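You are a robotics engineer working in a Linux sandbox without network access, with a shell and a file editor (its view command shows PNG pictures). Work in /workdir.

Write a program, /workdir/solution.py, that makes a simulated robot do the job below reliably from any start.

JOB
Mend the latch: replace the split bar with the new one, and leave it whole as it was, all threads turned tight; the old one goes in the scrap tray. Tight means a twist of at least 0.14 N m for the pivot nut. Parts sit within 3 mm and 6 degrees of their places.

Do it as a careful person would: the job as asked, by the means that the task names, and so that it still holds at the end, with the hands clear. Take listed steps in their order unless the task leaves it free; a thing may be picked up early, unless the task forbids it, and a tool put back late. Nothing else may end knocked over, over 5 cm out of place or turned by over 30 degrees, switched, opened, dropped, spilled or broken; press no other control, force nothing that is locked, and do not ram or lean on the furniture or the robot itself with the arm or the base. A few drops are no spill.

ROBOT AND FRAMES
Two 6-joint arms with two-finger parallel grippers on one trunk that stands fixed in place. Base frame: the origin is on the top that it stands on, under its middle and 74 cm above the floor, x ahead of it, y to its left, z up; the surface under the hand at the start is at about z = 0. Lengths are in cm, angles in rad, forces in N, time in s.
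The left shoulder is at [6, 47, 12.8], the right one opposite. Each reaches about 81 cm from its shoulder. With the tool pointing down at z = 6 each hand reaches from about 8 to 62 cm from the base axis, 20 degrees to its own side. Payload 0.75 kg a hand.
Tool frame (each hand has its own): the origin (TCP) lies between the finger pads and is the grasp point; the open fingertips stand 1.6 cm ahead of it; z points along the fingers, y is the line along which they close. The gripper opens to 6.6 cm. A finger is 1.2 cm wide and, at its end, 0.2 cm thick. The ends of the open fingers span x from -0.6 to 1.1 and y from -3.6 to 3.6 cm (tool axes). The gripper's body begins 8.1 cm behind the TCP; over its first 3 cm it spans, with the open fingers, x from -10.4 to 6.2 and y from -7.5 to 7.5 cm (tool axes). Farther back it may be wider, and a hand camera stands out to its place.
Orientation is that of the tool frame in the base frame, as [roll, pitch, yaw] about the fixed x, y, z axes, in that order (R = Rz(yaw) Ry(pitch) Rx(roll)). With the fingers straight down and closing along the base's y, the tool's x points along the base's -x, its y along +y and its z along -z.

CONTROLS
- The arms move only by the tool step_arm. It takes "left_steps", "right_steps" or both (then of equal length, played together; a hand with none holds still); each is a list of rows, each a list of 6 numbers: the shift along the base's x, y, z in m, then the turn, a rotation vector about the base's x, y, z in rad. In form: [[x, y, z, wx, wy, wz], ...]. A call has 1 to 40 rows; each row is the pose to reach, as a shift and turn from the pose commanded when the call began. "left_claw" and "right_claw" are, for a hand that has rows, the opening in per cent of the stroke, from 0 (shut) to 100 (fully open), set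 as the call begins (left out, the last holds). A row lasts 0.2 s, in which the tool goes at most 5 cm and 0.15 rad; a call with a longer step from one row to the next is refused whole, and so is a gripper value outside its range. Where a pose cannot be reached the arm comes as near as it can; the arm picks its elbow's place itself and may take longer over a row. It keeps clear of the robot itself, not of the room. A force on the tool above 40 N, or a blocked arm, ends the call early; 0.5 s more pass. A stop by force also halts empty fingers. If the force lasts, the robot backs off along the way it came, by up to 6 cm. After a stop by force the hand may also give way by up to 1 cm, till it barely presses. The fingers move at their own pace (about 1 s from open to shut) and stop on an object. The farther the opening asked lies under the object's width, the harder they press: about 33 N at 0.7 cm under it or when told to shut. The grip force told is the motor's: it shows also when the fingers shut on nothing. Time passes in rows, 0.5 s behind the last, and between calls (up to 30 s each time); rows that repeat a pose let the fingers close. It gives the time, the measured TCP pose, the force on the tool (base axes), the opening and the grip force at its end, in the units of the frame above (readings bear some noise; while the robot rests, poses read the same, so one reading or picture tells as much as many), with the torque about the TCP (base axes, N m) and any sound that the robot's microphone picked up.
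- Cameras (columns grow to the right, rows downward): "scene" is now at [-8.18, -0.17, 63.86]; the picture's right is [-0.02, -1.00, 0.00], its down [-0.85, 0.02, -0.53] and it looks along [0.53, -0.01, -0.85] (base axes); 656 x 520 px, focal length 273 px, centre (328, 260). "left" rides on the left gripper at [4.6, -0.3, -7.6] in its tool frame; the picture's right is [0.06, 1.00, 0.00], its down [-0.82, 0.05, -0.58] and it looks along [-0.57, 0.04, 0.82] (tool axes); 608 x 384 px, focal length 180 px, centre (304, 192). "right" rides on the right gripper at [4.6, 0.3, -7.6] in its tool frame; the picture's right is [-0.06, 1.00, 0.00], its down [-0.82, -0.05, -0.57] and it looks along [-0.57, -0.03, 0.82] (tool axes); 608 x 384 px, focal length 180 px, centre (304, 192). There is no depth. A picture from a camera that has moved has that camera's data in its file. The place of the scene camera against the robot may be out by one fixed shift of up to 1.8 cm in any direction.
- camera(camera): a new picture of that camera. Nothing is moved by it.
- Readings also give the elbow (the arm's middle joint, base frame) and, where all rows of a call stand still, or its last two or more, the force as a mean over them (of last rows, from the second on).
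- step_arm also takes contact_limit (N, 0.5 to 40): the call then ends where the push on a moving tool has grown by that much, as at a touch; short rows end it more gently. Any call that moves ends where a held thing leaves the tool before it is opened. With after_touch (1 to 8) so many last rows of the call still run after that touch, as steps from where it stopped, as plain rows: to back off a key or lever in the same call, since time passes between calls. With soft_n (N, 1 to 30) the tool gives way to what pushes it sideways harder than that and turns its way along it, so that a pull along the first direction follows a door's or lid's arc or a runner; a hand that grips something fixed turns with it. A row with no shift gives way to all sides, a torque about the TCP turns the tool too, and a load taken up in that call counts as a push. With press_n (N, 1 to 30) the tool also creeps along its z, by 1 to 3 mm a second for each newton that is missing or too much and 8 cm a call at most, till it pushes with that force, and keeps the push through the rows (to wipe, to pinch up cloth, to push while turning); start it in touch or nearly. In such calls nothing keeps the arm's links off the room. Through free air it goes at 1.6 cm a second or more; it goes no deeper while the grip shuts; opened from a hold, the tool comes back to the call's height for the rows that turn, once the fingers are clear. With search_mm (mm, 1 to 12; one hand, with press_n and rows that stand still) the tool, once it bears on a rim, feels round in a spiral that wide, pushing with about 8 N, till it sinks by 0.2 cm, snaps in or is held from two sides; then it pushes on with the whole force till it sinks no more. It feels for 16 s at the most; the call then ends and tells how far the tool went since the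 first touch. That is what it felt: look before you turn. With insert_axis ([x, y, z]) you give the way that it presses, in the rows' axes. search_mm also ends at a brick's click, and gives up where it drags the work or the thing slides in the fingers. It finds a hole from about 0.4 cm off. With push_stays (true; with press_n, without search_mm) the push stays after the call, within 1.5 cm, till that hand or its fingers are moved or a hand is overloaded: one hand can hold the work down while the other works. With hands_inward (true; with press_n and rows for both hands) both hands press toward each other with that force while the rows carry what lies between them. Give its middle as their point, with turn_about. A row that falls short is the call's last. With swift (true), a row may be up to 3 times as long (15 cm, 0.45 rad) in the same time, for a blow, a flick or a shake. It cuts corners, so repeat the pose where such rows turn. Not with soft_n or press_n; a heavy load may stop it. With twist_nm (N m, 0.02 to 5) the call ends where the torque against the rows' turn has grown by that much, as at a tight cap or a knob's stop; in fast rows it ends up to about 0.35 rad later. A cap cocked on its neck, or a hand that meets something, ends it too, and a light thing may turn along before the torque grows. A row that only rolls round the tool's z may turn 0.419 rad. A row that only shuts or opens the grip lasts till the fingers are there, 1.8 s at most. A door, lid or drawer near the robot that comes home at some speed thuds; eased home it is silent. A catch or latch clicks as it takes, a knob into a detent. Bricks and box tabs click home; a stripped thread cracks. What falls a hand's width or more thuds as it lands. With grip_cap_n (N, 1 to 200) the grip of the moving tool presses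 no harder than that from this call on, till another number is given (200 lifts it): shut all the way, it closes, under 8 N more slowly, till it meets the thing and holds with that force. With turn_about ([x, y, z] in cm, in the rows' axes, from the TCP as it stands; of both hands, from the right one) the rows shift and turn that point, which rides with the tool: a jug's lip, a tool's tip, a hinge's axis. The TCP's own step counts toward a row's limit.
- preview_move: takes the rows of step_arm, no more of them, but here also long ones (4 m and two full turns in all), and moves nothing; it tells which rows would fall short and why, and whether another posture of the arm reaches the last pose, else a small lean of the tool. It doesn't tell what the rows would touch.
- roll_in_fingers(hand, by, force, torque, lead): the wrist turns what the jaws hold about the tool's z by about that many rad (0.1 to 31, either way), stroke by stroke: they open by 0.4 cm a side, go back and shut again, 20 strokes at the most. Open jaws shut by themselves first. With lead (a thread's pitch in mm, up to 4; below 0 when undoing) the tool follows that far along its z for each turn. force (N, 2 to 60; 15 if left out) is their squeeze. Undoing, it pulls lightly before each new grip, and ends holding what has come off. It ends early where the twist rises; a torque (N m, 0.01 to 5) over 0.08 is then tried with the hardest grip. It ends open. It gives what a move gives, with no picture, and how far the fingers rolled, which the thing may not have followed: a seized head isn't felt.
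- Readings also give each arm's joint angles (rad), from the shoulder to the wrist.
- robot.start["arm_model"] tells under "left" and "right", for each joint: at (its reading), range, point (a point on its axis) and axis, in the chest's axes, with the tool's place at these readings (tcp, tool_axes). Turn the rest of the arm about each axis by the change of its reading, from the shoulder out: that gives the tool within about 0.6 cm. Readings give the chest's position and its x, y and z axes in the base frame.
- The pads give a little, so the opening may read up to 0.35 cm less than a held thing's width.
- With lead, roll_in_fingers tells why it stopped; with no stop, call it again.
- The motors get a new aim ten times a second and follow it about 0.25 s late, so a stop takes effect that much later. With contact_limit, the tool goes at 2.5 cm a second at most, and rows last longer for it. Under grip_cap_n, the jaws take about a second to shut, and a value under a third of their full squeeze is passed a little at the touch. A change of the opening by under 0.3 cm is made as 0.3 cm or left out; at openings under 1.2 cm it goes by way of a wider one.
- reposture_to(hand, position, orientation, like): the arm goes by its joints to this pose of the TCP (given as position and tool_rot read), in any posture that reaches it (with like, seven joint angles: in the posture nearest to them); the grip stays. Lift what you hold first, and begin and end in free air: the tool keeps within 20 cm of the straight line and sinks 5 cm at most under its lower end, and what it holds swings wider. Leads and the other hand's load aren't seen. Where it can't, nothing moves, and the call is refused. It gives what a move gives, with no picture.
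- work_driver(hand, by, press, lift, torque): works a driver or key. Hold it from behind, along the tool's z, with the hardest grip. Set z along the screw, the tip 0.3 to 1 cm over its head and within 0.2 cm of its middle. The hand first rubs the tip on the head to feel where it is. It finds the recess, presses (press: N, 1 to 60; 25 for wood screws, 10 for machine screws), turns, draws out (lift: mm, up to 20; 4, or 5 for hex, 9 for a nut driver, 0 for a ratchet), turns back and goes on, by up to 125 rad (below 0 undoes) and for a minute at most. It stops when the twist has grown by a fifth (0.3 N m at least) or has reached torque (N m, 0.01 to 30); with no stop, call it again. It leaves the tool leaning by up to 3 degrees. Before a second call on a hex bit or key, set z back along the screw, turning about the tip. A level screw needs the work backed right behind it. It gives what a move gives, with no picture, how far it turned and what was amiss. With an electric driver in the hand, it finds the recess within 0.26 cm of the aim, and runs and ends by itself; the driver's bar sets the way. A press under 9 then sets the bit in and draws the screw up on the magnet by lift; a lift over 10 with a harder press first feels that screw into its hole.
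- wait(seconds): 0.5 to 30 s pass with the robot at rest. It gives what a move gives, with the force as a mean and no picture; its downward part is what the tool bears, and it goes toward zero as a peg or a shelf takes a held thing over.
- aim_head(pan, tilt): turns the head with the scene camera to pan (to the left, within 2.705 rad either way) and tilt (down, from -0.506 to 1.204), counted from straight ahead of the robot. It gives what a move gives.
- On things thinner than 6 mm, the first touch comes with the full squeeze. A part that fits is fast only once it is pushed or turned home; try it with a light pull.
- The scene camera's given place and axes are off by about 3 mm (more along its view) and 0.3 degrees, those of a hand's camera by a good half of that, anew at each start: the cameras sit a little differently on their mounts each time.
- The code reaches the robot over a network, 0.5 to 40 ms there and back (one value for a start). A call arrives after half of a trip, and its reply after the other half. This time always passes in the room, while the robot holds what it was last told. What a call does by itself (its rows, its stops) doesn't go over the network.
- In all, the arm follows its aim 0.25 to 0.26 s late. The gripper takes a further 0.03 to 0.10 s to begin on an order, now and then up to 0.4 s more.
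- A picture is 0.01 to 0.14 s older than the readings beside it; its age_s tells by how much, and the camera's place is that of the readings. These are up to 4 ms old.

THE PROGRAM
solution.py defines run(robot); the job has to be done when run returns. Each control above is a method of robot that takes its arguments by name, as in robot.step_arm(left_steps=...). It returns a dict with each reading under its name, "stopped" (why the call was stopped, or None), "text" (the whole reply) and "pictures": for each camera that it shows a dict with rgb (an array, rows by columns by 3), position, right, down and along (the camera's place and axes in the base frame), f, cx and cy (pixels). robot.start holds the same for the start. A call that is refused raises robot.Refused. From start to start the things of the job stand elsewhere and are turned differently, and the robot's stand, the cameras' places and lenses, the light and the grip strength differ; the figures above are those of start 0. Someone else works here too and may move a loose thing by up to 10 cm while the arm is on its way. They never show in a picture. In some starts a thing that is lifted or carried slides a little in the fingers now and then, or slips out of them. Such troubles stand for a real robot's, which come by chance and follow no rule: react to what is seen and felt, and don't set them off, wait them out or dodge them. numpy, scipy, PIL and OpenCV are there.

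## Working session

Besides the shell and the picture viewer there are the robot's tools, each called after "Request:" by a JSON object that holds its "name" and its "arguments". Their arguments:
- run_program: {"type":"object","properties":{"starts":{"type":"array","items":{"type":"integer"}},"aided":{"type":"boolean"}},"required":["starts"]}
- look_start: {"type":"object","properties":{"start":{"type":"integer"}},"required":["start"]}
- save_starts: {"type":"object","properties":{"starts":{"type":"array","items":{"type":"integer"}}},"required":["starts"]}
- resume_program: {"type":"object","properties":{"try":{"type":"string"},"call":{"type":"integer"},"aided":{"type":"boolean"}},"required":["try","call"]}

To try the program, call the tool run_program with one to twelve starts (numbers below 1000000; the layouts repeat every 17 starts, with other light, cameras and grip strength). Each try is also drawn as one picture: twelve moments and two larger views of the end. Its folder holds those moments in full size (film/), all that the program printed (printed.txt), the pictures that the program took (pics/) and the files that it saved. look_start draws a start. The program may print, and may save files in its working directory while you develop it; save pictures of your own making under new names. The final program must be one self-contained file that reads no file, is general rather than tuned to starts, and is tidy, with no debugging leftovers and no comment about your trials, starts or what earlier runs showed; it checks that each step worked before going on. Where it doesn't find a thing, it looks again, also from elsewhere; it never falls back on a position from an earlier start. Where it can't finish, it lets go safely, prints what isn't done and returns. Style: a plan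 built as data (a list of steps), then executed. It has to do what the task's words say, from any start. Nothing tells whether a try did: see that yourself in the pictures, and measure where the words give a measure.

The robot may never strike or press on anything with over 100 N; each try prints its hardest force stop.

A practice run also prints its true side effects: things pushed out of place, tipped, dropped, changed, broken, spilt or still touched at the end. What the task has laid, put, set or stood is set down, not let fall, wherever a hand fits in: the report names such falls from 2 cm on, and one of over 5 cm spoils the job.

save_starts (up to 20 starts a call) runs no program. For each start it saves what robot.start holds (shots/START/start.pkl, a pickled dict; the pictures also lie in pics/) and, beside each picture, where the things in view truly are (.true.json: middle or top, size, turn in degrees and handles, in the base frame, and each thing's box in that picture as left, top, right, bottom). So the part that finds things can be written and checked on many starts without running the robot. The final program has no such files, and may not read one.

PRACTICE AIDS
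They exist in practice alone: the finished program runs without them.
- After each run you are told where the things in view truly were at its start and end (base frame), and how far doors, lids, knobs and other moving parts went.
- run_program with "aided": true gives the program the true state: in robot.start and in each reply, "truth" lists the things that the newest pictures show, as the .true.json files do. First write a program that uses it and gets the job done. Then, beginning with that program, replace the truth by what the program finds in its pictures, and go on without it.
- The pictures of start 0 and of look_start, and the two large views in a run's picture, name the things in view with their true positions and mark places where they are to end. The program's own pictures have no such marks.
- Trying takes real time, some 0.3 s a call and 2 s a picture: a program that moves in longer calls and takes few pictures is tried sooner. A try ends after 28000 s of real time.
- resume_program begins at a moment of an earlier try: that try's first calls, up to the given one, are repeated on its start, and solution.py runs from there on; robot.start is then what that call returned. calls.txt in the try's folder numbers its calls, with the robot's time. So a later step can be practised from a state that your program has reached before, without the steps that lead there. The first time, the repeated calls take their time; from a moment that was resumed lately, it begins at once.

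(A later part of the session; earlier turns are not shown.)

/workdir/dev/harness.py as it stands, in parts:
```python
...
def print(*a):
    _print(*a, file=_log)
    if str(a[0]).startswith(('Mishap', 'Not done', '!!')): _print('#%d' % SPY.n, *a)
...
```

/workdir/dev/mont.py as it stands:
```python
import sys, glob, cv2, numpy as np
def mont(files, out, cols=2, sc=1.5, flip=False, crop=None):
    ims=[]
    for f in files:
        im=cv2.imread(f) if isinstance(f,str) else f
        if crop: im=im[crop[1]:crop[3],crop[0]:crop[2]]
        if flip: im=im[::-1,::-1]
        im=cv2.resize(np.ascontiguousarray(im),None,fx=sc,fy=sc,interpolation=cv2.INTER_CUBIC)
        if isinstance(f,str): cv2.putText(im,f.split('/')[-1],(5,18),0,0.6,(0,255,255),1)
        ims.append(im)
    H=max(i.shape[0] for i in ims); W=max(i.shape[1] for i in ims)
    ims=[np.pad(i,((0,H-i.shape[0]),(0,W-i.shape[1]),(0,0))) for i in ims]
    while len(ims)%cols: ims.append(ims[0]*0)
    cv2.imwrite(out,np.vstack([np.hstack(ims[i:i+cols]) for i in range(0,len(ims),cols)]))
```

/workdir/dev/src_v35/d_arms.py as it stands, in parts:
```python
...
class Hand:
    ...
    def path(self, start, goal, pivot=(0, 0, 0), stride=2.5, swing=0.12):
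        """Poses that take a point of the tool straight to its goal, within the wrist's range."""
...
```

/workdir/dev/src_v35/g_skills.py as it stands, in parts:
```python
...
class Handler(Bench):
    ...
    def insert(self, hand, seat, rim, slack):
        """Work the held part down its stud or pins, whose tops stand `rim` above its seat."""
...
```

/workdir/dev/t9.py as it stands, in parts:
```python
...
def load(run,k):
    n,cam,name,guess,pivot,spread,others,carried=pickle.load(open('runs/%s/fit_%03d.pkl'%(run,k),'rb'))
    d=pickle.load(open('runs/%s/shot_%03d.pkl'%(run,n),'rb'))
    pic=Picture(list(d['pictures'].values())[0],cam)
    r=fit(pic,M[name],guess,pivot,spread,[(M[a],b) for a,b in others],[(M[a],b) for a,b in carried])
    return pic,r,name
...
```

```bash
cd /workdir && python3 dev/l.py 035_start13 164 206 staple 330 | grep -v "^   fit" | cut -c1-420; df -h /workdir | tail -1
```

```text
#164 r t329 19x[1.26 0.19 -5.91 0.7 -0.59 -0.86] {claw: 69.09} p [17.54,1.31,13.22] r [-3.065,0.888,-2.656] F [1.0,-4.9,1.0] w 4.61
#165 camera right staple[18.0,2.2,4.2] y112.0 t90
#166 r t332 3x[0.51 0.44 -1.95 0.03 -0.03 -0.06] p [18.04,1.67,11.18] r [-3.077,0.92,-2.727] F [0.9,-6.5,1.1] w 4.61
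#167 camera right staple[18.0,2.2,4.2] y112.0 t90
#168 r t335 8x[-0.02 -0.27 -3.75 -0.01 -0.01 -0.] {'contact_limit': 12} p [18.04,1.69,7.98] r [-3.086,0.929,-2.742] F [0.1,0.2,2.6] w 4.61
#169 r t336 1x[0 0 0 0 0 0.] {claw: 0.0} p [18.07,1.73,7.93] r [-3.086,0.934,-2.742] F [0.5,0.3,2.4] w 2.31
#170 r t340 14x[-0.01 0.29 9.21 0.03 0 0.] {'contact_limit': 20} p [18.03,1.77,15.49] r [-3.074,0.934,-2.733] F [0.9,0.5,-3.8] w 2.31
!! staple went [18. 2.2 4.2] -> [18.1 2.3 11.9] tilt 90
#171 camera right staple[18.1,2.3,11.9] y112.0 t90
#172 r t348 36x[-6.21 -6.63 -5.52 -1.84 -0.29 2.11] p [12.45,-1.82,11.48] r [3.129,-0.34,-0.358] F [0.4,9.5,0.0] w 2.31 ["right hand out of reach,approached as far as the arm can: row 32 (row 32: the arm would meet the robot's body; short by 0.4 cm and 0.052 rad)"]
#173 r t349 6x[-0.58 -6.61 -2.68 -0.02 -0.34 0.66] p [12.46,-1.82,11.49] r [3.129,-0.342,-0.358] F [-1.1,8.6,0.3] w 2.31 ["right hand out of reach,approached as far as the arm can: row 1 (row 1: the arm would meet the robot's body; short by 1.3 cm and 0.14 rad)"]
Mishap: the upended staple did not get through
!! staple went [18.1 2.3 11.9] -> [14.9 -2.5 9.6] tilt 20
#174 camera right staple[14.9,-2.5,9.6] y-111.0 t20
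#175 r t353 13x[4.3 -6.04 3.15 0.41 1.15 -0.03] p [16.63,-7.81,15.92] r [3.101,0.881,-0.428] F [-0.3,0.4,1.3] w 2.31
!! staple went [14.9 -2.5 9.6] -> [15.9 -7.3 12.3] tilt 88
#176 camera right staple[15.9,-7.3,12.3] y-114.0 t88
#177 r t355 4x[-0.42 -0.03 -5.57 0.01 0 0.04] p [16.45,-7.88,10.56] r [3.116,0.885,-0.384] F [-0.1,-0.5,1.8] w 2.31
#178 r t357 9x[-0.06 -0.06 -3.94 0 0 0.] {'contact_limit': 8} p [16.38,-7.93,7.92] r [3.129,0.895,-0.373] F [0.8,0.6,-0.5] w 2.31 ["stopped in row 8 : the force on the tool changed by as much as was asked
#179 r t358 4x[-0.1 -0.16 -1.88 -0.02 0 0.] {'contact_limit': 8} p [16.38,-8.02,7.92] r [3.128,0.899,-0.372] F [-1.3,-1.9,0.8] w 2.31 ["stopped in row 3 : the force on the tool changed by as much as was asked
#180 r t359 4x[-0.27 -0.05 -1.89 -0.02 0 0.01] {'contact_limit': 8} p [16.39,-8.02,7.92] r [3.128,0.902,-0.375] F [-2.0,-0.7,0.0] w 2.31 ["stopped in row 2 : the force on the tool changed by as much as was asked
#181 r t360 1x[0 0 0 0 0 0.] {claw: 69.09} p [16.39,-8.02,7.91] r [3.128,0.9,-0.375] F [0.0,-1.2,-0.2] w 4.61
#182 r t362 4x[0.09 0.12 5.58 0.01 -0.01 -0.] p [16.43,-7.97,12.66] r [3.121,0.901,-0.381] F [1.3,1.1,-4.0] w 4.61
!! staple went [15.9 -7.3 12.3] -> [15.8 -7.6 4.2] tilt 90
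#183 camera right staple[15.8,-7.6,4.2] y-112.0 t90
#184 r t370 37x[-0.19 -0.36 0.78 -1.75 0.32 -2.22] {claw: 69.09} p [16.25,-8.03,13.83] r [-3.114,-0.447,-3.105] F [4.0,6.6,-0.4] w 4.61
#185 r t372 7x[-0.15 -0.15 0.04 0.05 0.21 -0.41] {claw: 69.09} p [16.17,-8.17,13.91] r [-3.126,-0.651,2.772] F [3.7,5.9,-0.8] w 4.61
#186 camera right staple[15.8,-7.6,4.2] y-112.0 t90
#187 r t374 3x[0.37 0.06 -3.43 -0.01 0.02 -0.01] p [16.31,-8.17,11.38] r [-3.122,-0.658,2.754] F [-0.5,1.0,2.3] w 4.61
#188 camera right staple[15.8,-7.6,4.2] y-112.0 t90
#189 r t377 9x[0.21 -0.1 -3.68 0 0.01 0.01] {'contact_limit': 12} p [16.64,-8.23,7.69] r [-3.126,-0.669,2.761] F [-0.2,0.7,2.8] w 4.61
#190 r t378 1x[0 0 0 0 0 0.] {claw: 0.0} p [16.59,-8.28,7.55] r [-3.119,-0.67,2.759] F [2.3,0.7,4.4] w 2.31
#191 r t382 15x[0.1 0.15 8.79 0.02 -0.01 -0.01] {'contact_limit': 20} p [16.62,-8.29,15.23] r [-3.125,-0.669,2.761] F [-0.3,1.2,-3.8] w 2.31
!! staple went [15.8 -7.6 4.2] -> [15.7 -7.5 11.9] tilt 90
#192 camera right staple[15.7,-7.5,11.9] y-112.0 t90
#193 r t390 31x[0.55 4.93 -7.9 0.86 -1.51 1.36] p [16.46,-3.47,8.89] r [3.141,0.807,-1.793] F [0.4,0.4,2.3] w 2.31 ["right hand out of reach,approached as far as the arm can: row 30 (row 30: the arm can't take that pose from this posture; short by 0.9 cm and 0.105 rad)"]
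!! staple went [15.7 -7.5 11.9] -> [17.1 -0.2 8.4] tilt 4
#194 camera right staple[17.1,-0.2,8.4] y-13.0 t4
#195 r t392 3x[0.56 0.28 -4.06 0.13 -0.02 0.07] p [16.5,-3.52,8.78] r [3.135,0.808,-1.803] F [0.9,0.9,1.4] w 2.31 ["right hand out of reach,approached as far as the arm can: row 1 (row 1: the arm can't take that pose from this posture; short by 1.9 cm and 0.07 rad)"]
#196 r t392 3x[0.41 0.29 -3.91 0.13 -0.02 0.08] p [16.55,-3.53,8.68] r [3.14,0.811,-1.799] F [0.7,0.5,2.1] w 2.31 ["right hand out of reach,approached as far as the arm can: row 1 (row 1: the arm can't take that pose from this posture; short by 1.9 cm and 0.07 rad)"]
#197 r t393 3x[0.36 0.3 -3.81 0.13 -0.02 0.08] p [16.56,-3.51,8.51] r [3.138,0.811,-1.801] F [0.7,0.3,2.2] w 2.31 ["right hand out of reach,approached as far as the arm can: row 1 (row 1: the arm can't take that pose from this posture; short by 1.8 cm and 0.07 rad)"]
#198 r t394 3x[0.36 0.28 -3.64 0.13 -0.02 0.08] p [16.55,-3.49,8.42] r [3.14,0.81,-1.801] F [0.6,-0.7,1.8] w 2.31 ["right hand out of reach,approached as far as the arm can: row 1 (row 1: the arm can't take that pose from this posture; short by 1.8 cm and 0.07 rad)"]
#199 r t394 3x[0.37 0.26 -3.55 0.13 -0.02 0.08] p [16.56,-3.5,8.41] r [3.14,0.81,-1.801] F [1.3,-0.5,1.3] w 2.31 ["right hand out of reach,approached as far as the arm can: row 1 (row 1: the arm can't take that pose from this posture; short by 1.7 cm and 0.07 rad)"]
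#200 r t398 16x[0.33 0.23 -7.42 0.09 -0.02 0.08] {'contact_limit': 8} p [17.01,-2.91,1.56] r [-3.136,0.92,-1.703] F [-1.0,-1.3,6.8] w 2.31
#201 r t400 1x[0 0 0 0 0 0.] {claw: 69.09} p [17.05,-2.93,1.52] r [-3.138,0.918,-1.711] F [1.2,-0.1,-0.1] w 4.51
#202 r t401 4x[0.2 0.67 6.46 0.03 0 0.] p [17.0,-2.93,6.28] r [3.136,0.909,-1.712] F [0.3,-0.2,-4.6] w 4.51
#203 r t403 24x[7.97 -32.66 17.54 -0.74 0.74 -1.33] p [17.93,-6.13,13.76] r [3.122,0.778,-1.861] F [1.9,4.4,-2.0] w 4.51 ['right hand out of reach,approached as far as the arm can: row 6 (row 6: joint 4,6 at its end (1 is at the shoulder); short by 1.7 cm and 0.105 rad)']
Mishap: the right hand did not get back
#204 r t404 20x[6.67 -29.33 9.96 -0.57 0.64 -1.21] p [17.98,-6.35,13.84] r [3.115,0.78,-1.869] F [0.6,5.3,-1.1] w 4.51 ['right hand out of reach,approached as far as the arm can: row 2 (row 2: joint 4,6 at its end (1 is at the shoulder); short by 1.7 cm and 0.087 rad)']
Mishap: the right hand did not get back
#205 r t405 20x[6.62 -29.11 9.88 -0.58 0.63 -1.2] p [18.01,-6.58,13.87] r [3.123,0.775,-1.866] F [1.0,5.6,0.0] w 4.51 ['right hand out of reach,approached as far as the arm can: row 2 (row 2: joint 4,6 at its end (1 is at the shoulder); short by 1.6 cm and 0.087 rad)']
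Mishap: the right hand did not get back
#206 r t406 20x[6.59 -28.88 9.85 -0.57 0.63 -1.2] p [18.12,-7.02,13.9] r [3.114,0.759,-1.88] F [0.1,6.6,-2.1] w 4.51 ['right hand out of reach,approached as far as the arm can: row 2 (row 2: joint 4,6 at its end (1 is at the shoulder); short by 1.6 cm and 0.07 rad)']
Mishap: the right hand did not get back
/dev/vda        252G   15G   67G  18% /
```

```bash
cd /workdir && python3 - <<'E'
import pickle, glob, numpy as np
np.set_printoptions(precision=3, suppress=True, linewidth=200)
s = pickle.load(open(sorted(glob.glob('shots/*/start.pkl'))[0],'rb'))
for h in ('left','right'):
    m = s['arm_model'][h]
    for k in m: print(h, k, np.array(m[k]).tolist())
E
grep -h "joint" runs/035_start13/log.txt | head -3; cat dev/t13.py
```

```text
left at [0.89256, 0.22305, 0.0, 1.2898, 0.00192, 1.65161, 0.8882]
left range [[-3.05433, 3.05433], [-1.81514, 1.22173], [0.0, 0.0], [0.03491, 3.10669], [-3.05433, 3.05433], [-1.8326, 2.19911], [-3.05433, 3.05433]]
left point [[6.0, 47.0, -4.8], [6.0, 47.0, 0.0], [6.0, 47.0, 0.0], [13.81, 37.31, 27.94], [26.33, 21.76, 29.1], [32.6, 13.99, 29.68], [32.43, 14.16, 19.21]]
left axis [[0.0, 0.0, -1.0], [0.7787, 0.6274, 0.0], [0.0, 0.0, 0.0], [0.7787, 0.6274, 0.0], [-0.6264, 0.7774, -0.058], [0.7788, 0.6273, -0.0019], [0.0157, -0.0166, 0.9997]]
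left slides [False, False, False, False, False, False, False]
left tcp [32.29, 14.32, 9.71]
left tool_axes [[-0.9999, 0.0036, 0.015], [0.0038, 0.9999, 0.0165], [-0.0149, 0.0166, -0.9998]]
right at [0.88872, 0.18309, 0.0, 1.34425, 0.00122, 1.63625, 0.88139]
right range [[-3.05433, 3.05433], [-1.81514, 1.22173], [0.0, 0.0], [0.03491, 3.10669], [-3.05433, 3.05433], [-1.8326, 2.19911], [-3.05433, 3.05433]]
right point [[6.0, -47.0, -4.8], [6.0, -47.0, 0.0], [6.0, -47.0, 0.0], [13.13, -38.22, 28.42], [25.73, -22.71, 29.29], [32.03, -14.95, 29.72], [31.87, -15.12, 19.25]]
right axis [[0.0, 0.0, 1.0], [-0.7763, 0.6304, 0.0], [0.0, 0.0, 0.0], [-0.7763, 0.6304, 0.0], [0.6298, 0.7755, 0.0435], [-0.7763, 0.6304, 0.0012], [-0.0147, -0.0163, -0.9998]]
right slides [False, False, False, False, False, False, False]
right tcp [31.74, -15.28, 9.75]
right tool_axes [[-0.9999, -0.0064, 0.014], [-0.0067, 0.9998, -0.0162], [-0.0139, -0.0163, -0.9998]]
#203 r t403 24x[  7.97 -32.66  17.54  -0.74   0.74  -1.33]  p [17.93, -6.13, 13.76] r [3.122, 0.778, -1.861] F [1.9, 4.4, -2.0] T [0.05, -0.04, 0.04] w 4.51 ['right hand out of reach, approached as far as the arm can: row 6 (row 6: joint 4, 6 at its end (1 is at the shoulder); short by 1.7 cm and 0.105 rad)']
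#204 r t404 20x[  6.67 -29.33   9.96  -0.57   0.64  -1.21]  p [17.98, -6.35, 13.84] r [3.115, 0.78, -1.869] F [0.6, 5.3, -1.1] T [0.03, 0.02, -0.05] w 4.51 ['right hand out of reach, approached as far as the arm can: row 2 (row 2: joint 4, 6 at its end (1 is at the shoulder); short by 1.7 cm and 0.087 rad)']
#205 r t405 20x[  6.62 -29.11   9.88  -0.58   0.63  -1.2 ]  p [18.01, -6.58, 13.87] r [3.123, 0.775, -1.866] F [1.0, 5.6, 0.0] T [0.07, -0.02, 0.04] w 4.51 ['right hand out of reach, approached as far as the arm can: row 2 (row 2: joint 4, 6 at its end (1 is at the shoulder); short by 1.6 cm and 0.087 rad)']
# offline test of the router for fallen parts
import sys; sys.path.insert(0,'dev')
from t7 import *
rng=np.random.default_rng(1)
for s in range(0,17,2):
  for form in FALLEN:
    b=bench(s); name=FALLEN[form]; board=b.places['board']
    b.places['nut']=board@ASIDE['nut']; b.fitted.clear(); b.places.pop(name)
    for _ in range(100):
        spot=board@flat(rng.uniform(-13,5),rng.uniform(-20,4),0,rng.uniform(0,6.3)); p=dropped(form,spot,b.things())
        if p[2,3]<2.4 and clearance(footprint(form,p),[t for t in b.things('board')])>0.2: break
    b.places[form]=p; t0=time.time()
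    spots=sorted(b.router.free_spots(name),key=lambda one: one[1]+0.01*norm((one[0]-b.place(form))[:2,3]))
    turn=lying(MODELS[form].corners,(0,-90*DEG,0)); targets=[q@turn for q,_ in spots[:54]]; out=[]
    for k in range(3):
        h,g,t=b.router.next_leg(form,targets,'right',k)
        src=b.places[form]
        out.append('%s lean %.0f e %.1f/%.1f ->%s'%(h.name[0],180-tilt(g)/DEG,b.router.effort(h,form,src,g),b.router.effort(h,form,t,g),show(t,form)))
        b.places[form]=t
        if any(t is x for x in targets): break
    print(s,form,show(p,form),'z%.1f'%p[2,3],' | '.join(out),'%.1fs'%(time.time()-t0))
```

```bash
cd /workdir && for s in 10 15 3; do echo "== $s"; grep -v "tilt [0-9]$" runs/035_start$s/printed.txt | cut -c1-110 | sed 's/Mishap: //; s/  */ /g' | tr '\n' ';' ; echo; done
```

```text
== 10
#85 !! test drop of nut at [33.57 4.83 5.78];#87 the nut slipped out of the left hand;#120 !! test drop of staple at [ 29. -10.52 5.87];#122 the staple slipped out of the right hand;#139 !! staple went [ 24.9 -14. 1.2] -> [ 25. -14.1 9. ] tilt 91;#141 !! staple went [ 25. -14.1 9. ] -> [22.3 5. 7.8] tilt 91;#148 !! staple went [22.3 5. 7.8] -> [22. 4.9 4.2] tilt 90;#155 the upended staple has moved;#164 !! staple went [22. 4.9 4.2] -> [21.4 4.8 11.7] tilt 90;#166 the upended staple did not get through;#168 !! staple went [21.4 4.8 11.7] -> [14.3 -1.1 9.9] tilt 150;#170 !! staple went [14.3 -1.1 9.9] -> [12.5 7. 14.6] tilt 86;#176 !! staple went [12.5 7. 14.6] -> [12.4 6.4 4.2] tilt 90;#185 !! staple went [12.4 6.4 4.2] -> [12.3 6.7 13.7] tilt 89;#187 !! staple went [12.3 6.7 13.7] -> [21.5 13. 8.3] tilt 176;#202 the fingers did not get hold of the staple;#210 what seemed to be the staple is the upturned staple;#222 !! staple went [22.8 12.3 8.9] -> [23.5 -0.3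 9.2] tilt 90;#229 !! staple went [23.5 -0.3 9.2] -> [23.3 0.4 4.2] tilt 90;#239 !! staple went [23.3 0.4 4.2] -> [23. 0.7 11.5] tilt 91;#241 !! staple went [23. 0.7 11.5] -> [19.2 4.5 12.7] tilt 89;#248 !! staple went [19.2 4.5 12.7] -> [19.9 4.2 4.2] tilt 90;#251 the upended staple has moved;#261 !! staple went [19.9 4.2 4.2] -> [19.4 4.3 11.5] tilt 90;#262 the upended staple did not get through;#263 !! staple went [19.4 4.3 11.5] -> [13.7 8. 9.6] tilt 153;#265 !! staple went [13.7 8. 9.6] -> [17.7 8.7 14.2] tilt 86;#267 !! staple went [17.7 8.7 14.2] -> [18.8 13. 7.6] tilt 175;#274 !! staple went [18.8 13. 7.6] -> [19.1 12.8 1.4] tilt 180;#276 !! staple went [19.1 12.8 1.4] -> [23.8 12.7 1.4] tilt 180;#276 the staple has moved;#286 the fingers did not get hold of the staple;#297 the fingers did not get hold of the staple;#303 what seemed to be the staple is the upturned staple;#315 !! staple went [24.9 12.6 1.4] -> [24.7 12.4 9. ] tilt 179;#317 !! staple went [24.7 12.4 9. ] -> [13.1 12.4 9.4] tilt 178;#322 !! staple went [13.1 12.4 9.4] -> [13.4 12.8 1.4] tilt 180;#328 the upturned staple has moved;#329 Not done pull the staple off and lay it aside;
== 15
#80 !! test drop of nut at [33.52 17.78 6.12];#82 the nut slipped out of the left hand;#115 !! test drop of staple at [38.45 1.69 5.02];#117 the staple slipped out of the left hand;#128 the fingers did not get hold of the staple;#132 !! staple went [38.3 3.6 4.2] -> [38.3 3.5 4.8] tilt 86;#132 what seemed to be the staple is the tipped staple;#142 !! staple went [38.3 3.5 4.8] -> [38.3 3.6 8.8] tilt 93;#144 !! staple went [38.3 3.6 8.8] -> [18.9 -3.5 7.6] tilt 90;#154 !! staple went [18.9 -3.5 7.6] -> [18.5 -3.7 4.2] tilt 90;#164 !! staple went [18.5 -3.7 4.2] -> [18.4 -3.6 11.7] tilt 90;#165 the upended staple did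 not get through;#166 !! staple went [18.4 -3.6 11.7] -> [13.4 2.9 9.9] tilt 29;#167 the upended staple did not get through;#169 the upended staple did not get through;#172 !! staple went [13.3 2.9 10. ] -> [15.7 1.1 11.8] tilt 95;#179 !! staple went [15.7 1.1 11.8] -> [15.3 0.6 4.2] tilt 90;#182 the upended staple has moved;#191 !! staple went [15.3 0.6 4.2] -> [15.2 0.5 11.6] tilt 91;#193 !! staple went [15.2 0.5 11.6] -> [22.8 -7.2 12.7] tilt 89;#198 !! staple went [22.8 -7.2 12.7] -> [22.6 -8. 4.2] tilt 90;#201 the upended staple has moved;#206 the upended staple has moved;#215 the upended staple has moved;#221 the upended staple has moved;#230 !! staple went [22.6 -8. 4.2] -> [22.4 -7.7 11.1] tilt 94;#232 !! staple went [22.4 -7.7 11.1] -> [13.2 -2.9 8.3] tilt 175;#238 !! staple went [13.2 -2.9 8.3] -> [14.1 -3.1 1.4] tilt 180;#248 the fingers did not get hold of the staple;#249 Not done pull the staple off and lay it aside;
== 3
#20 the fingers met something on their way to the nut;#95 !! test drop of nut at [35.48 -0.33 5.74];#97 the nut slipped out of the right hand;#105 the leaning nut is not where it was;#117 !! nut went [18. 0.1 1.6] -> [18.2 -0.1 9.4] tilt 94;#160 !! test drop of staple at [ 38.8 -17.62 5.32];#162 the staple slipped out of the right hand;#263 !! test drop of staple at [ 35.18 -17.76 5.72];#265 the staple slipped out of the right hand;#328 !! test drop of nut at [35.64 0.37 5.95];#330 the nut slipped out of the right hand;#345 !! nut went [27.5 3.3 1.6] -> [27.8 3.2 9.5] tilt 94;#347 !! nut went [27.8 3.2 9.5] -> [13.5 3.2 10.2] tilt 95;#352 !! nut went [13.5 3.2 10.2] -> [13.5 4.1 1.6] tilt 93;#355 what seemed to be the tipped nut is the nut;#358 what seemed to be the nut is the tipped nut;#361 what seemed to be the tipped nut is the nut;#364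 what seemed to be the nut is the tipped nut;#367 what seemed to be the tipped nut is the nut;#370 what seemed to be the nut is the tipped nut;#373 what seemed to be the tipped nut is the nut;#376 what seemed to be the nut is the tipped nut;#379 what seemed to be the tipped nut is the nut;#382 what seemed to be the nut is the tipped nut;#393 !! nut went [13.5 4.1 1.6] -> [13.5 4. 9.1] tilt 92;ALL DONE ['', 'heard: snap'];
```

```bash
cd /workdir && cat dev/spv.py; cat dev/ed.py; cat dev/t7.py | head -50
```

```text
"""spv.py RUN:FIT ...: draw the best match of each form"""
import sys; sys.path.insert(0,'dev')
from sp import *
import sp
from mont import mont
ims=[]
_fit=sp.fit
def lf(picture, model, guess, pivot, spread, *a):
    r=_fit(picture, model, guess, pivot, spread, *a)
    if '-v' in sys.argv: print('    ',[k for k in MODELS if MODELS[k] is model][0],np.round(pivot[:3,3],1),'%.0f'%(heading(pivot)/DEG),'-> sup %.2f ext %.0f'%(r.support,r.extent),np.round(r.pose[:3,3],1),'tilt %.0f'%(tilt(r.pose)/DEG))
    return r
sp.fit=lf
for a in sys.argv[1:]:
    if a[0]=='-': continue
    run,k=a.split(':'); j=[j for j in jobs(run,99) if j[1]==int(k) and j[0]=='runs/'+run][0]
    n,d,camname,pic,name,b,h=setup(j[0],j[1])
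    t=[t for t in d['truth'] if t['name']==TN[name]][0]; c=apply(b.places['board'],np.array(t['centre'])-j[2]); print(a,np.round(c,1),t['tilt'])
    for form in [forms(name)[int(i)] for i in os.environ.get("FORMS","01")]:
        r=b.best_match(pic,form,h,flat(*j[3]))
        px,dep=pic.project(c[None]); cc=px[0].astype(int); hw=int(max(25,pic.f*6/dep[0])); sc=380/(2*hw)
        im=np.pad(np.clip(pic.rgb[...,::-1]-6,0,255).astype('u1'),((200,200),(200,200),(0,0)))[cc[1]+200-hw:cc[1]+200+hw,cc[0]+200-hw:cc[0]+200+hw]
        im=cv2.resize(im,(380,380),interpolation=cv2.INTER_CUBIC)
        if hasattr(r,'debug'):
            o,p0,dist,st,miss=r.debug
            for p,nn,dd,s,m in zip(p0,o.normal,dist,st,miss):
                q=(p+nn*(dd-m)-cc+hw+.5)*sc-.5
                cv2.circle(im,tuple(q.astype(int)),2,(0,255,0) if s>.5 and abs(m)<1.3 else ((0,0,255) if s<=.5 else (255,0,255)),-1)
        cv2.putText(im,'%s %s %.2f e%.0f'%(a[4:],form,r.support,r.extent),(4,16),0,0.5,(0,255,255),1); ims.append(im)
mont(ims,'v/a.png',4,1)
def sub(f,a,b,n=1):
    f='/workdir/'+f
    s=open(f).read(); assert s.count(a)>=1,(f,a); assert n==0 or s.count(a)==n,(s.count(a),a); open(f,'w').write(s.replace(a,b))
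def between(f,a,b,new):
    f='/workdir/'+f
    s=open(f).read(); i=s.index(a); j=s.index(b,i+1) if b else len(s); open(f,'w').write(s[:i]+new+s[j:])
A='src/a_head.py'; B='src/b_models.py'; C='src/c_vision.py'; D='src/d_arms.py'; E='src/e_bench.py'; F='src/f_routes.py'; G='src/g_skills.py'; H='src/h_plan.py'
# offline test of the router on the saved starts
import sys, pickle, json, glob, time
exec('\n'.join(open(f).read() for f in sorted(glob.glob('/workdir/src/*.py'))))
np.set_printoptions(precision=1, suppress=True, linewidth=200)
class R: pass
def bench(s):
    r = R(); r.start = pickle.load(open(f'/workdir/shots/{s}/start.pkl', 'rb'))
    b = Mender(r)
    d = {x['name']: x for x in json.load(open(f'/workdir/shots/{s}/pics/000_scene.true.json'))['things']}
    board = flat(*d['pivot nut']['centre'][:2])
    b.places = {'board': board, **{n: board @ SEATS[n] for n in b.fitted}}
    b.places['tray'] = flat(*d['scrap tray']['centre'][:2], 0, (d['scrap tray']['yaw'] + 180) * DEG)
    b.places['new bar'] = flat(*d['new bar']['centre'][:2], 0, (d['new bar']['yaw'] + 90) * DEG) @ inverse(middle('new bar'))
    return b
def show(p, n):
    c = p @ middle(n); return '(%.0f,%.0f,%.0f°)' % (c[0, 3], c[1, 3], heading(c) / DEG)
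def move(b, n, targets, purpose):
    out = []
    for _ in range(3):
        t0 = time.time()
        h, g, t = b.router.next_leg(n, targets, purpose)
        h.held, h.hold = n, inverse(g); h.read = raised(b.places[n], CARRY_HEIGHT[n]) @ g
        t1 = time.time()
        path = b.router.route(h, raised(t, CARRY_HEIGHT[n]))
        cr = max(b.router.crowding(apply(p @ h.hold, MODELS[n].solids[0].corners)) for p in path)
        out.append('%s g%.0f/%.0f roll %.1f>%.1f ->%s n%d crowd %.1f strain %.2f [%.1fs %.1fs]' % (h.name[0], -g[1, 3], wrap(heading(g) - np.pi) / DEG, h.roll(path[0]), h.roll(path[-1]), show(t, n), len(path), cr, max(h.strain(p) for p in path), t1 - t0, time.time() - t1))
        h.held = None; b.places[n] = t; b.fitted.discard(n)
        if any(t is x for x in targets): break
    print('   ', n, ' | '.join(out))
if __name__ == '__main__':
  for s in range(17):
    b = bench(s); board = b.places['board']
    print(s, board[:2, 3], 'new', show(b.places['new bar'], 'new bar'))
    b.places['nut'] = board @ ASIDE['nut']
    move(b, 'staple', [board @ ASIDE['staple'] @ flat(0, 0, 0, a) for a in (0, np.pi)], "move")
    move(b, 'old bar', [b.places['tray'] @ flat(0, 0, 0.4, a) @ inverse(middle('old bar')) for a in (0, np.pi)], "move")
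    move(b, 'new bar', [board @ flat(0, 0, 2.2, SWING)], "mount")
```

```bash
cd /workdir && python3 dev/l.py 035_start3 352 362 nut 130 | awk '/fit[0-9]+ /{ if ($4=="sup" ? $5>0.72 : $5=="sup" ? $6>0.72 : 1) print; next} {print}' | cut -c1-130 | head -70
```

```text
#352 camera left nut[13.5,4.1,1.6] y48.0 t93
   fit944 tipped nut sup 0.94 ext 42 at [13.82 4.68 -0.02] yaw -40.3 tilt 0.2
#353 l t721 13x[9.94 31.78 16.98 0.01 0.03 0.71] p [23.36,35.23,25.89] r [-3.11,-0.009,3.06] F [-0.4,-0.7,-4.1] w 5.6
#354 r t728 31x[-9.6 40.05 -18.52 1.02 -0.49 2.22] {claw: 84.84} p [13.71,3.06,6.89] r [3.106,0.896,-0.808] F [-1.0,-3.0,2.0] w 5.
#355 camera right nut[13.5,4.1,1.6] y48.0 t93
   fit945 board sup 0.00 ext 0 at [38.34 -1.64 0.] yaw -0.2 tilt 0.0
   fit946 board sup 0.00 ext 0 at [38.34 -1.64 0.] yaw -0.2 tilt 0.0
   fit949 nut sup 0.85 ext 36 at [13.59 5.03 1.12] yaw 147.4 tilt 10.1
   fit962 tipped nut sup 0.75 ext 57 at [14.42 4.23 0.49] yaw -41.2 tilt 9.1
Mishap: what seemed to be the tipped nut is the nut
#356 r t734 3x[0.04 0.03 4.9 0.02 -0.01 -0.] p [13.8,3.04,10.44] r [3.106,0.89,-0.82] F [0.1,-0.2,-4.3] w 5.57
#357 r t738 14x[-1.21 0.85 -2.49 -0.66 -0.27 -0.57] {claw: 81.81} p [12.65,4.13,9.5] r [3.084,0.202,-1.405] F [0.2,1.0,2.3] w 5.57
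#358 camera right nut[13.5,4.1,1.6] y48.0 t93
   fit989 board sup 0.59 ext 10 at [37.92 -2.12 -0.55] yaw -0.8 tilt 1.1
   fit991 nut sup 0.39 ext 13 at [13.51 4.7 1.08] yaw 147.4 tilt 10.0
   fit992 nut sup 0.44 ext 14 at [13.5 4.77 0.57] yaw 147.5 tilt 11.0
   fit993 nut sup 0.56 ext 18 at [13.42 4.87 0.06] yaw -0.5 tilt 13.4
   fit994 nut sup 0.32 ext 10 at [-1.97 4.25 0.33] yaw 0.7 tilt 1.8
   fit995 nut sup 0.33 ext 15 at [-2.06 -2. 0.14] yaw -0.2 tilt 4.4
   fit1000 tipped nut sup 0.81 ext 33 at [13.94 4.42 0.04] yaw -41.6 tilt 0.5
   fit1001 tipped nut sup 0.85 ext 33 at [13.93 4.4 0.09] yaw -39.4 tilt 0.4
Mishap: what seemed to be the nut is the tipped nut
#359 r t742 2x[0.01 0.05 2.38 0.02 0 -0.] p [12.62,3.8,10.0] r [3.08,0.185,-1.403] F [0.4,0.6,-3.3] w 5.57
#360 r t746 15x[1.77 -0.88 -3.37 0.63 0.29 0.57] {claw: 84.84} p [14.0,3.34,8.43] r [3.122,0.912,-0.784] F [-0.6,-0.5,2.8] w 5.57
#361 camera right nut[13.5,4.1,1.6] y48.0 t93
   fit1023 board sup 0.00 ext 0 at [38.34 -1.64 0.] yaw -0.2 tilt 0.0
   fit1024 board sup 0.00 ext 0 at [38.34 -1.64 0.] yaw -0.2 tilt 0.0
   fit1027 nut sup 0.79 ext 35 at [13.55 4.83 1.08] yaw 61.1 tilt 5.4
Mishap: what seemed to be the tipped nut is the nut
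#362 r t752 2x[0.12 0.19 3.59 0.02 -0.01 -0.] p [13.99,3.29,10.48] r [3.103,0.911,-0.803] F [-0.4,-0.2,-4.0] w 5.57
```

```bash
cd /workdir && python3 - <<'E'
import cv2, sys
sys.path.insert(0,'dev')
from mont import mont
ims=[cv2.imread('runs/035_start3/fit_%03d.jpg'%k) for k in (947,949,962,1001)]
mont(ims,'v/a.png',2,0.8)
E
grep -E "fit94[78] " runs/035_start3/log.txt
```

```text
     fit947 tipped nut sup 0.63 ext 51 at [14.06  4.52  0.29] yaw -40.2 tilt 0.0 change [0.28 0.03 0.31] [ 0.02 -0.03  0.15]
     fit948 tipped nut sup 0.66 ext 54 at [14.11  4.47  0.32] yaw -40.1 tilt 1.5 change [0.36 0.03 0.34] [-0.16 -1.51  0.2 ]
```

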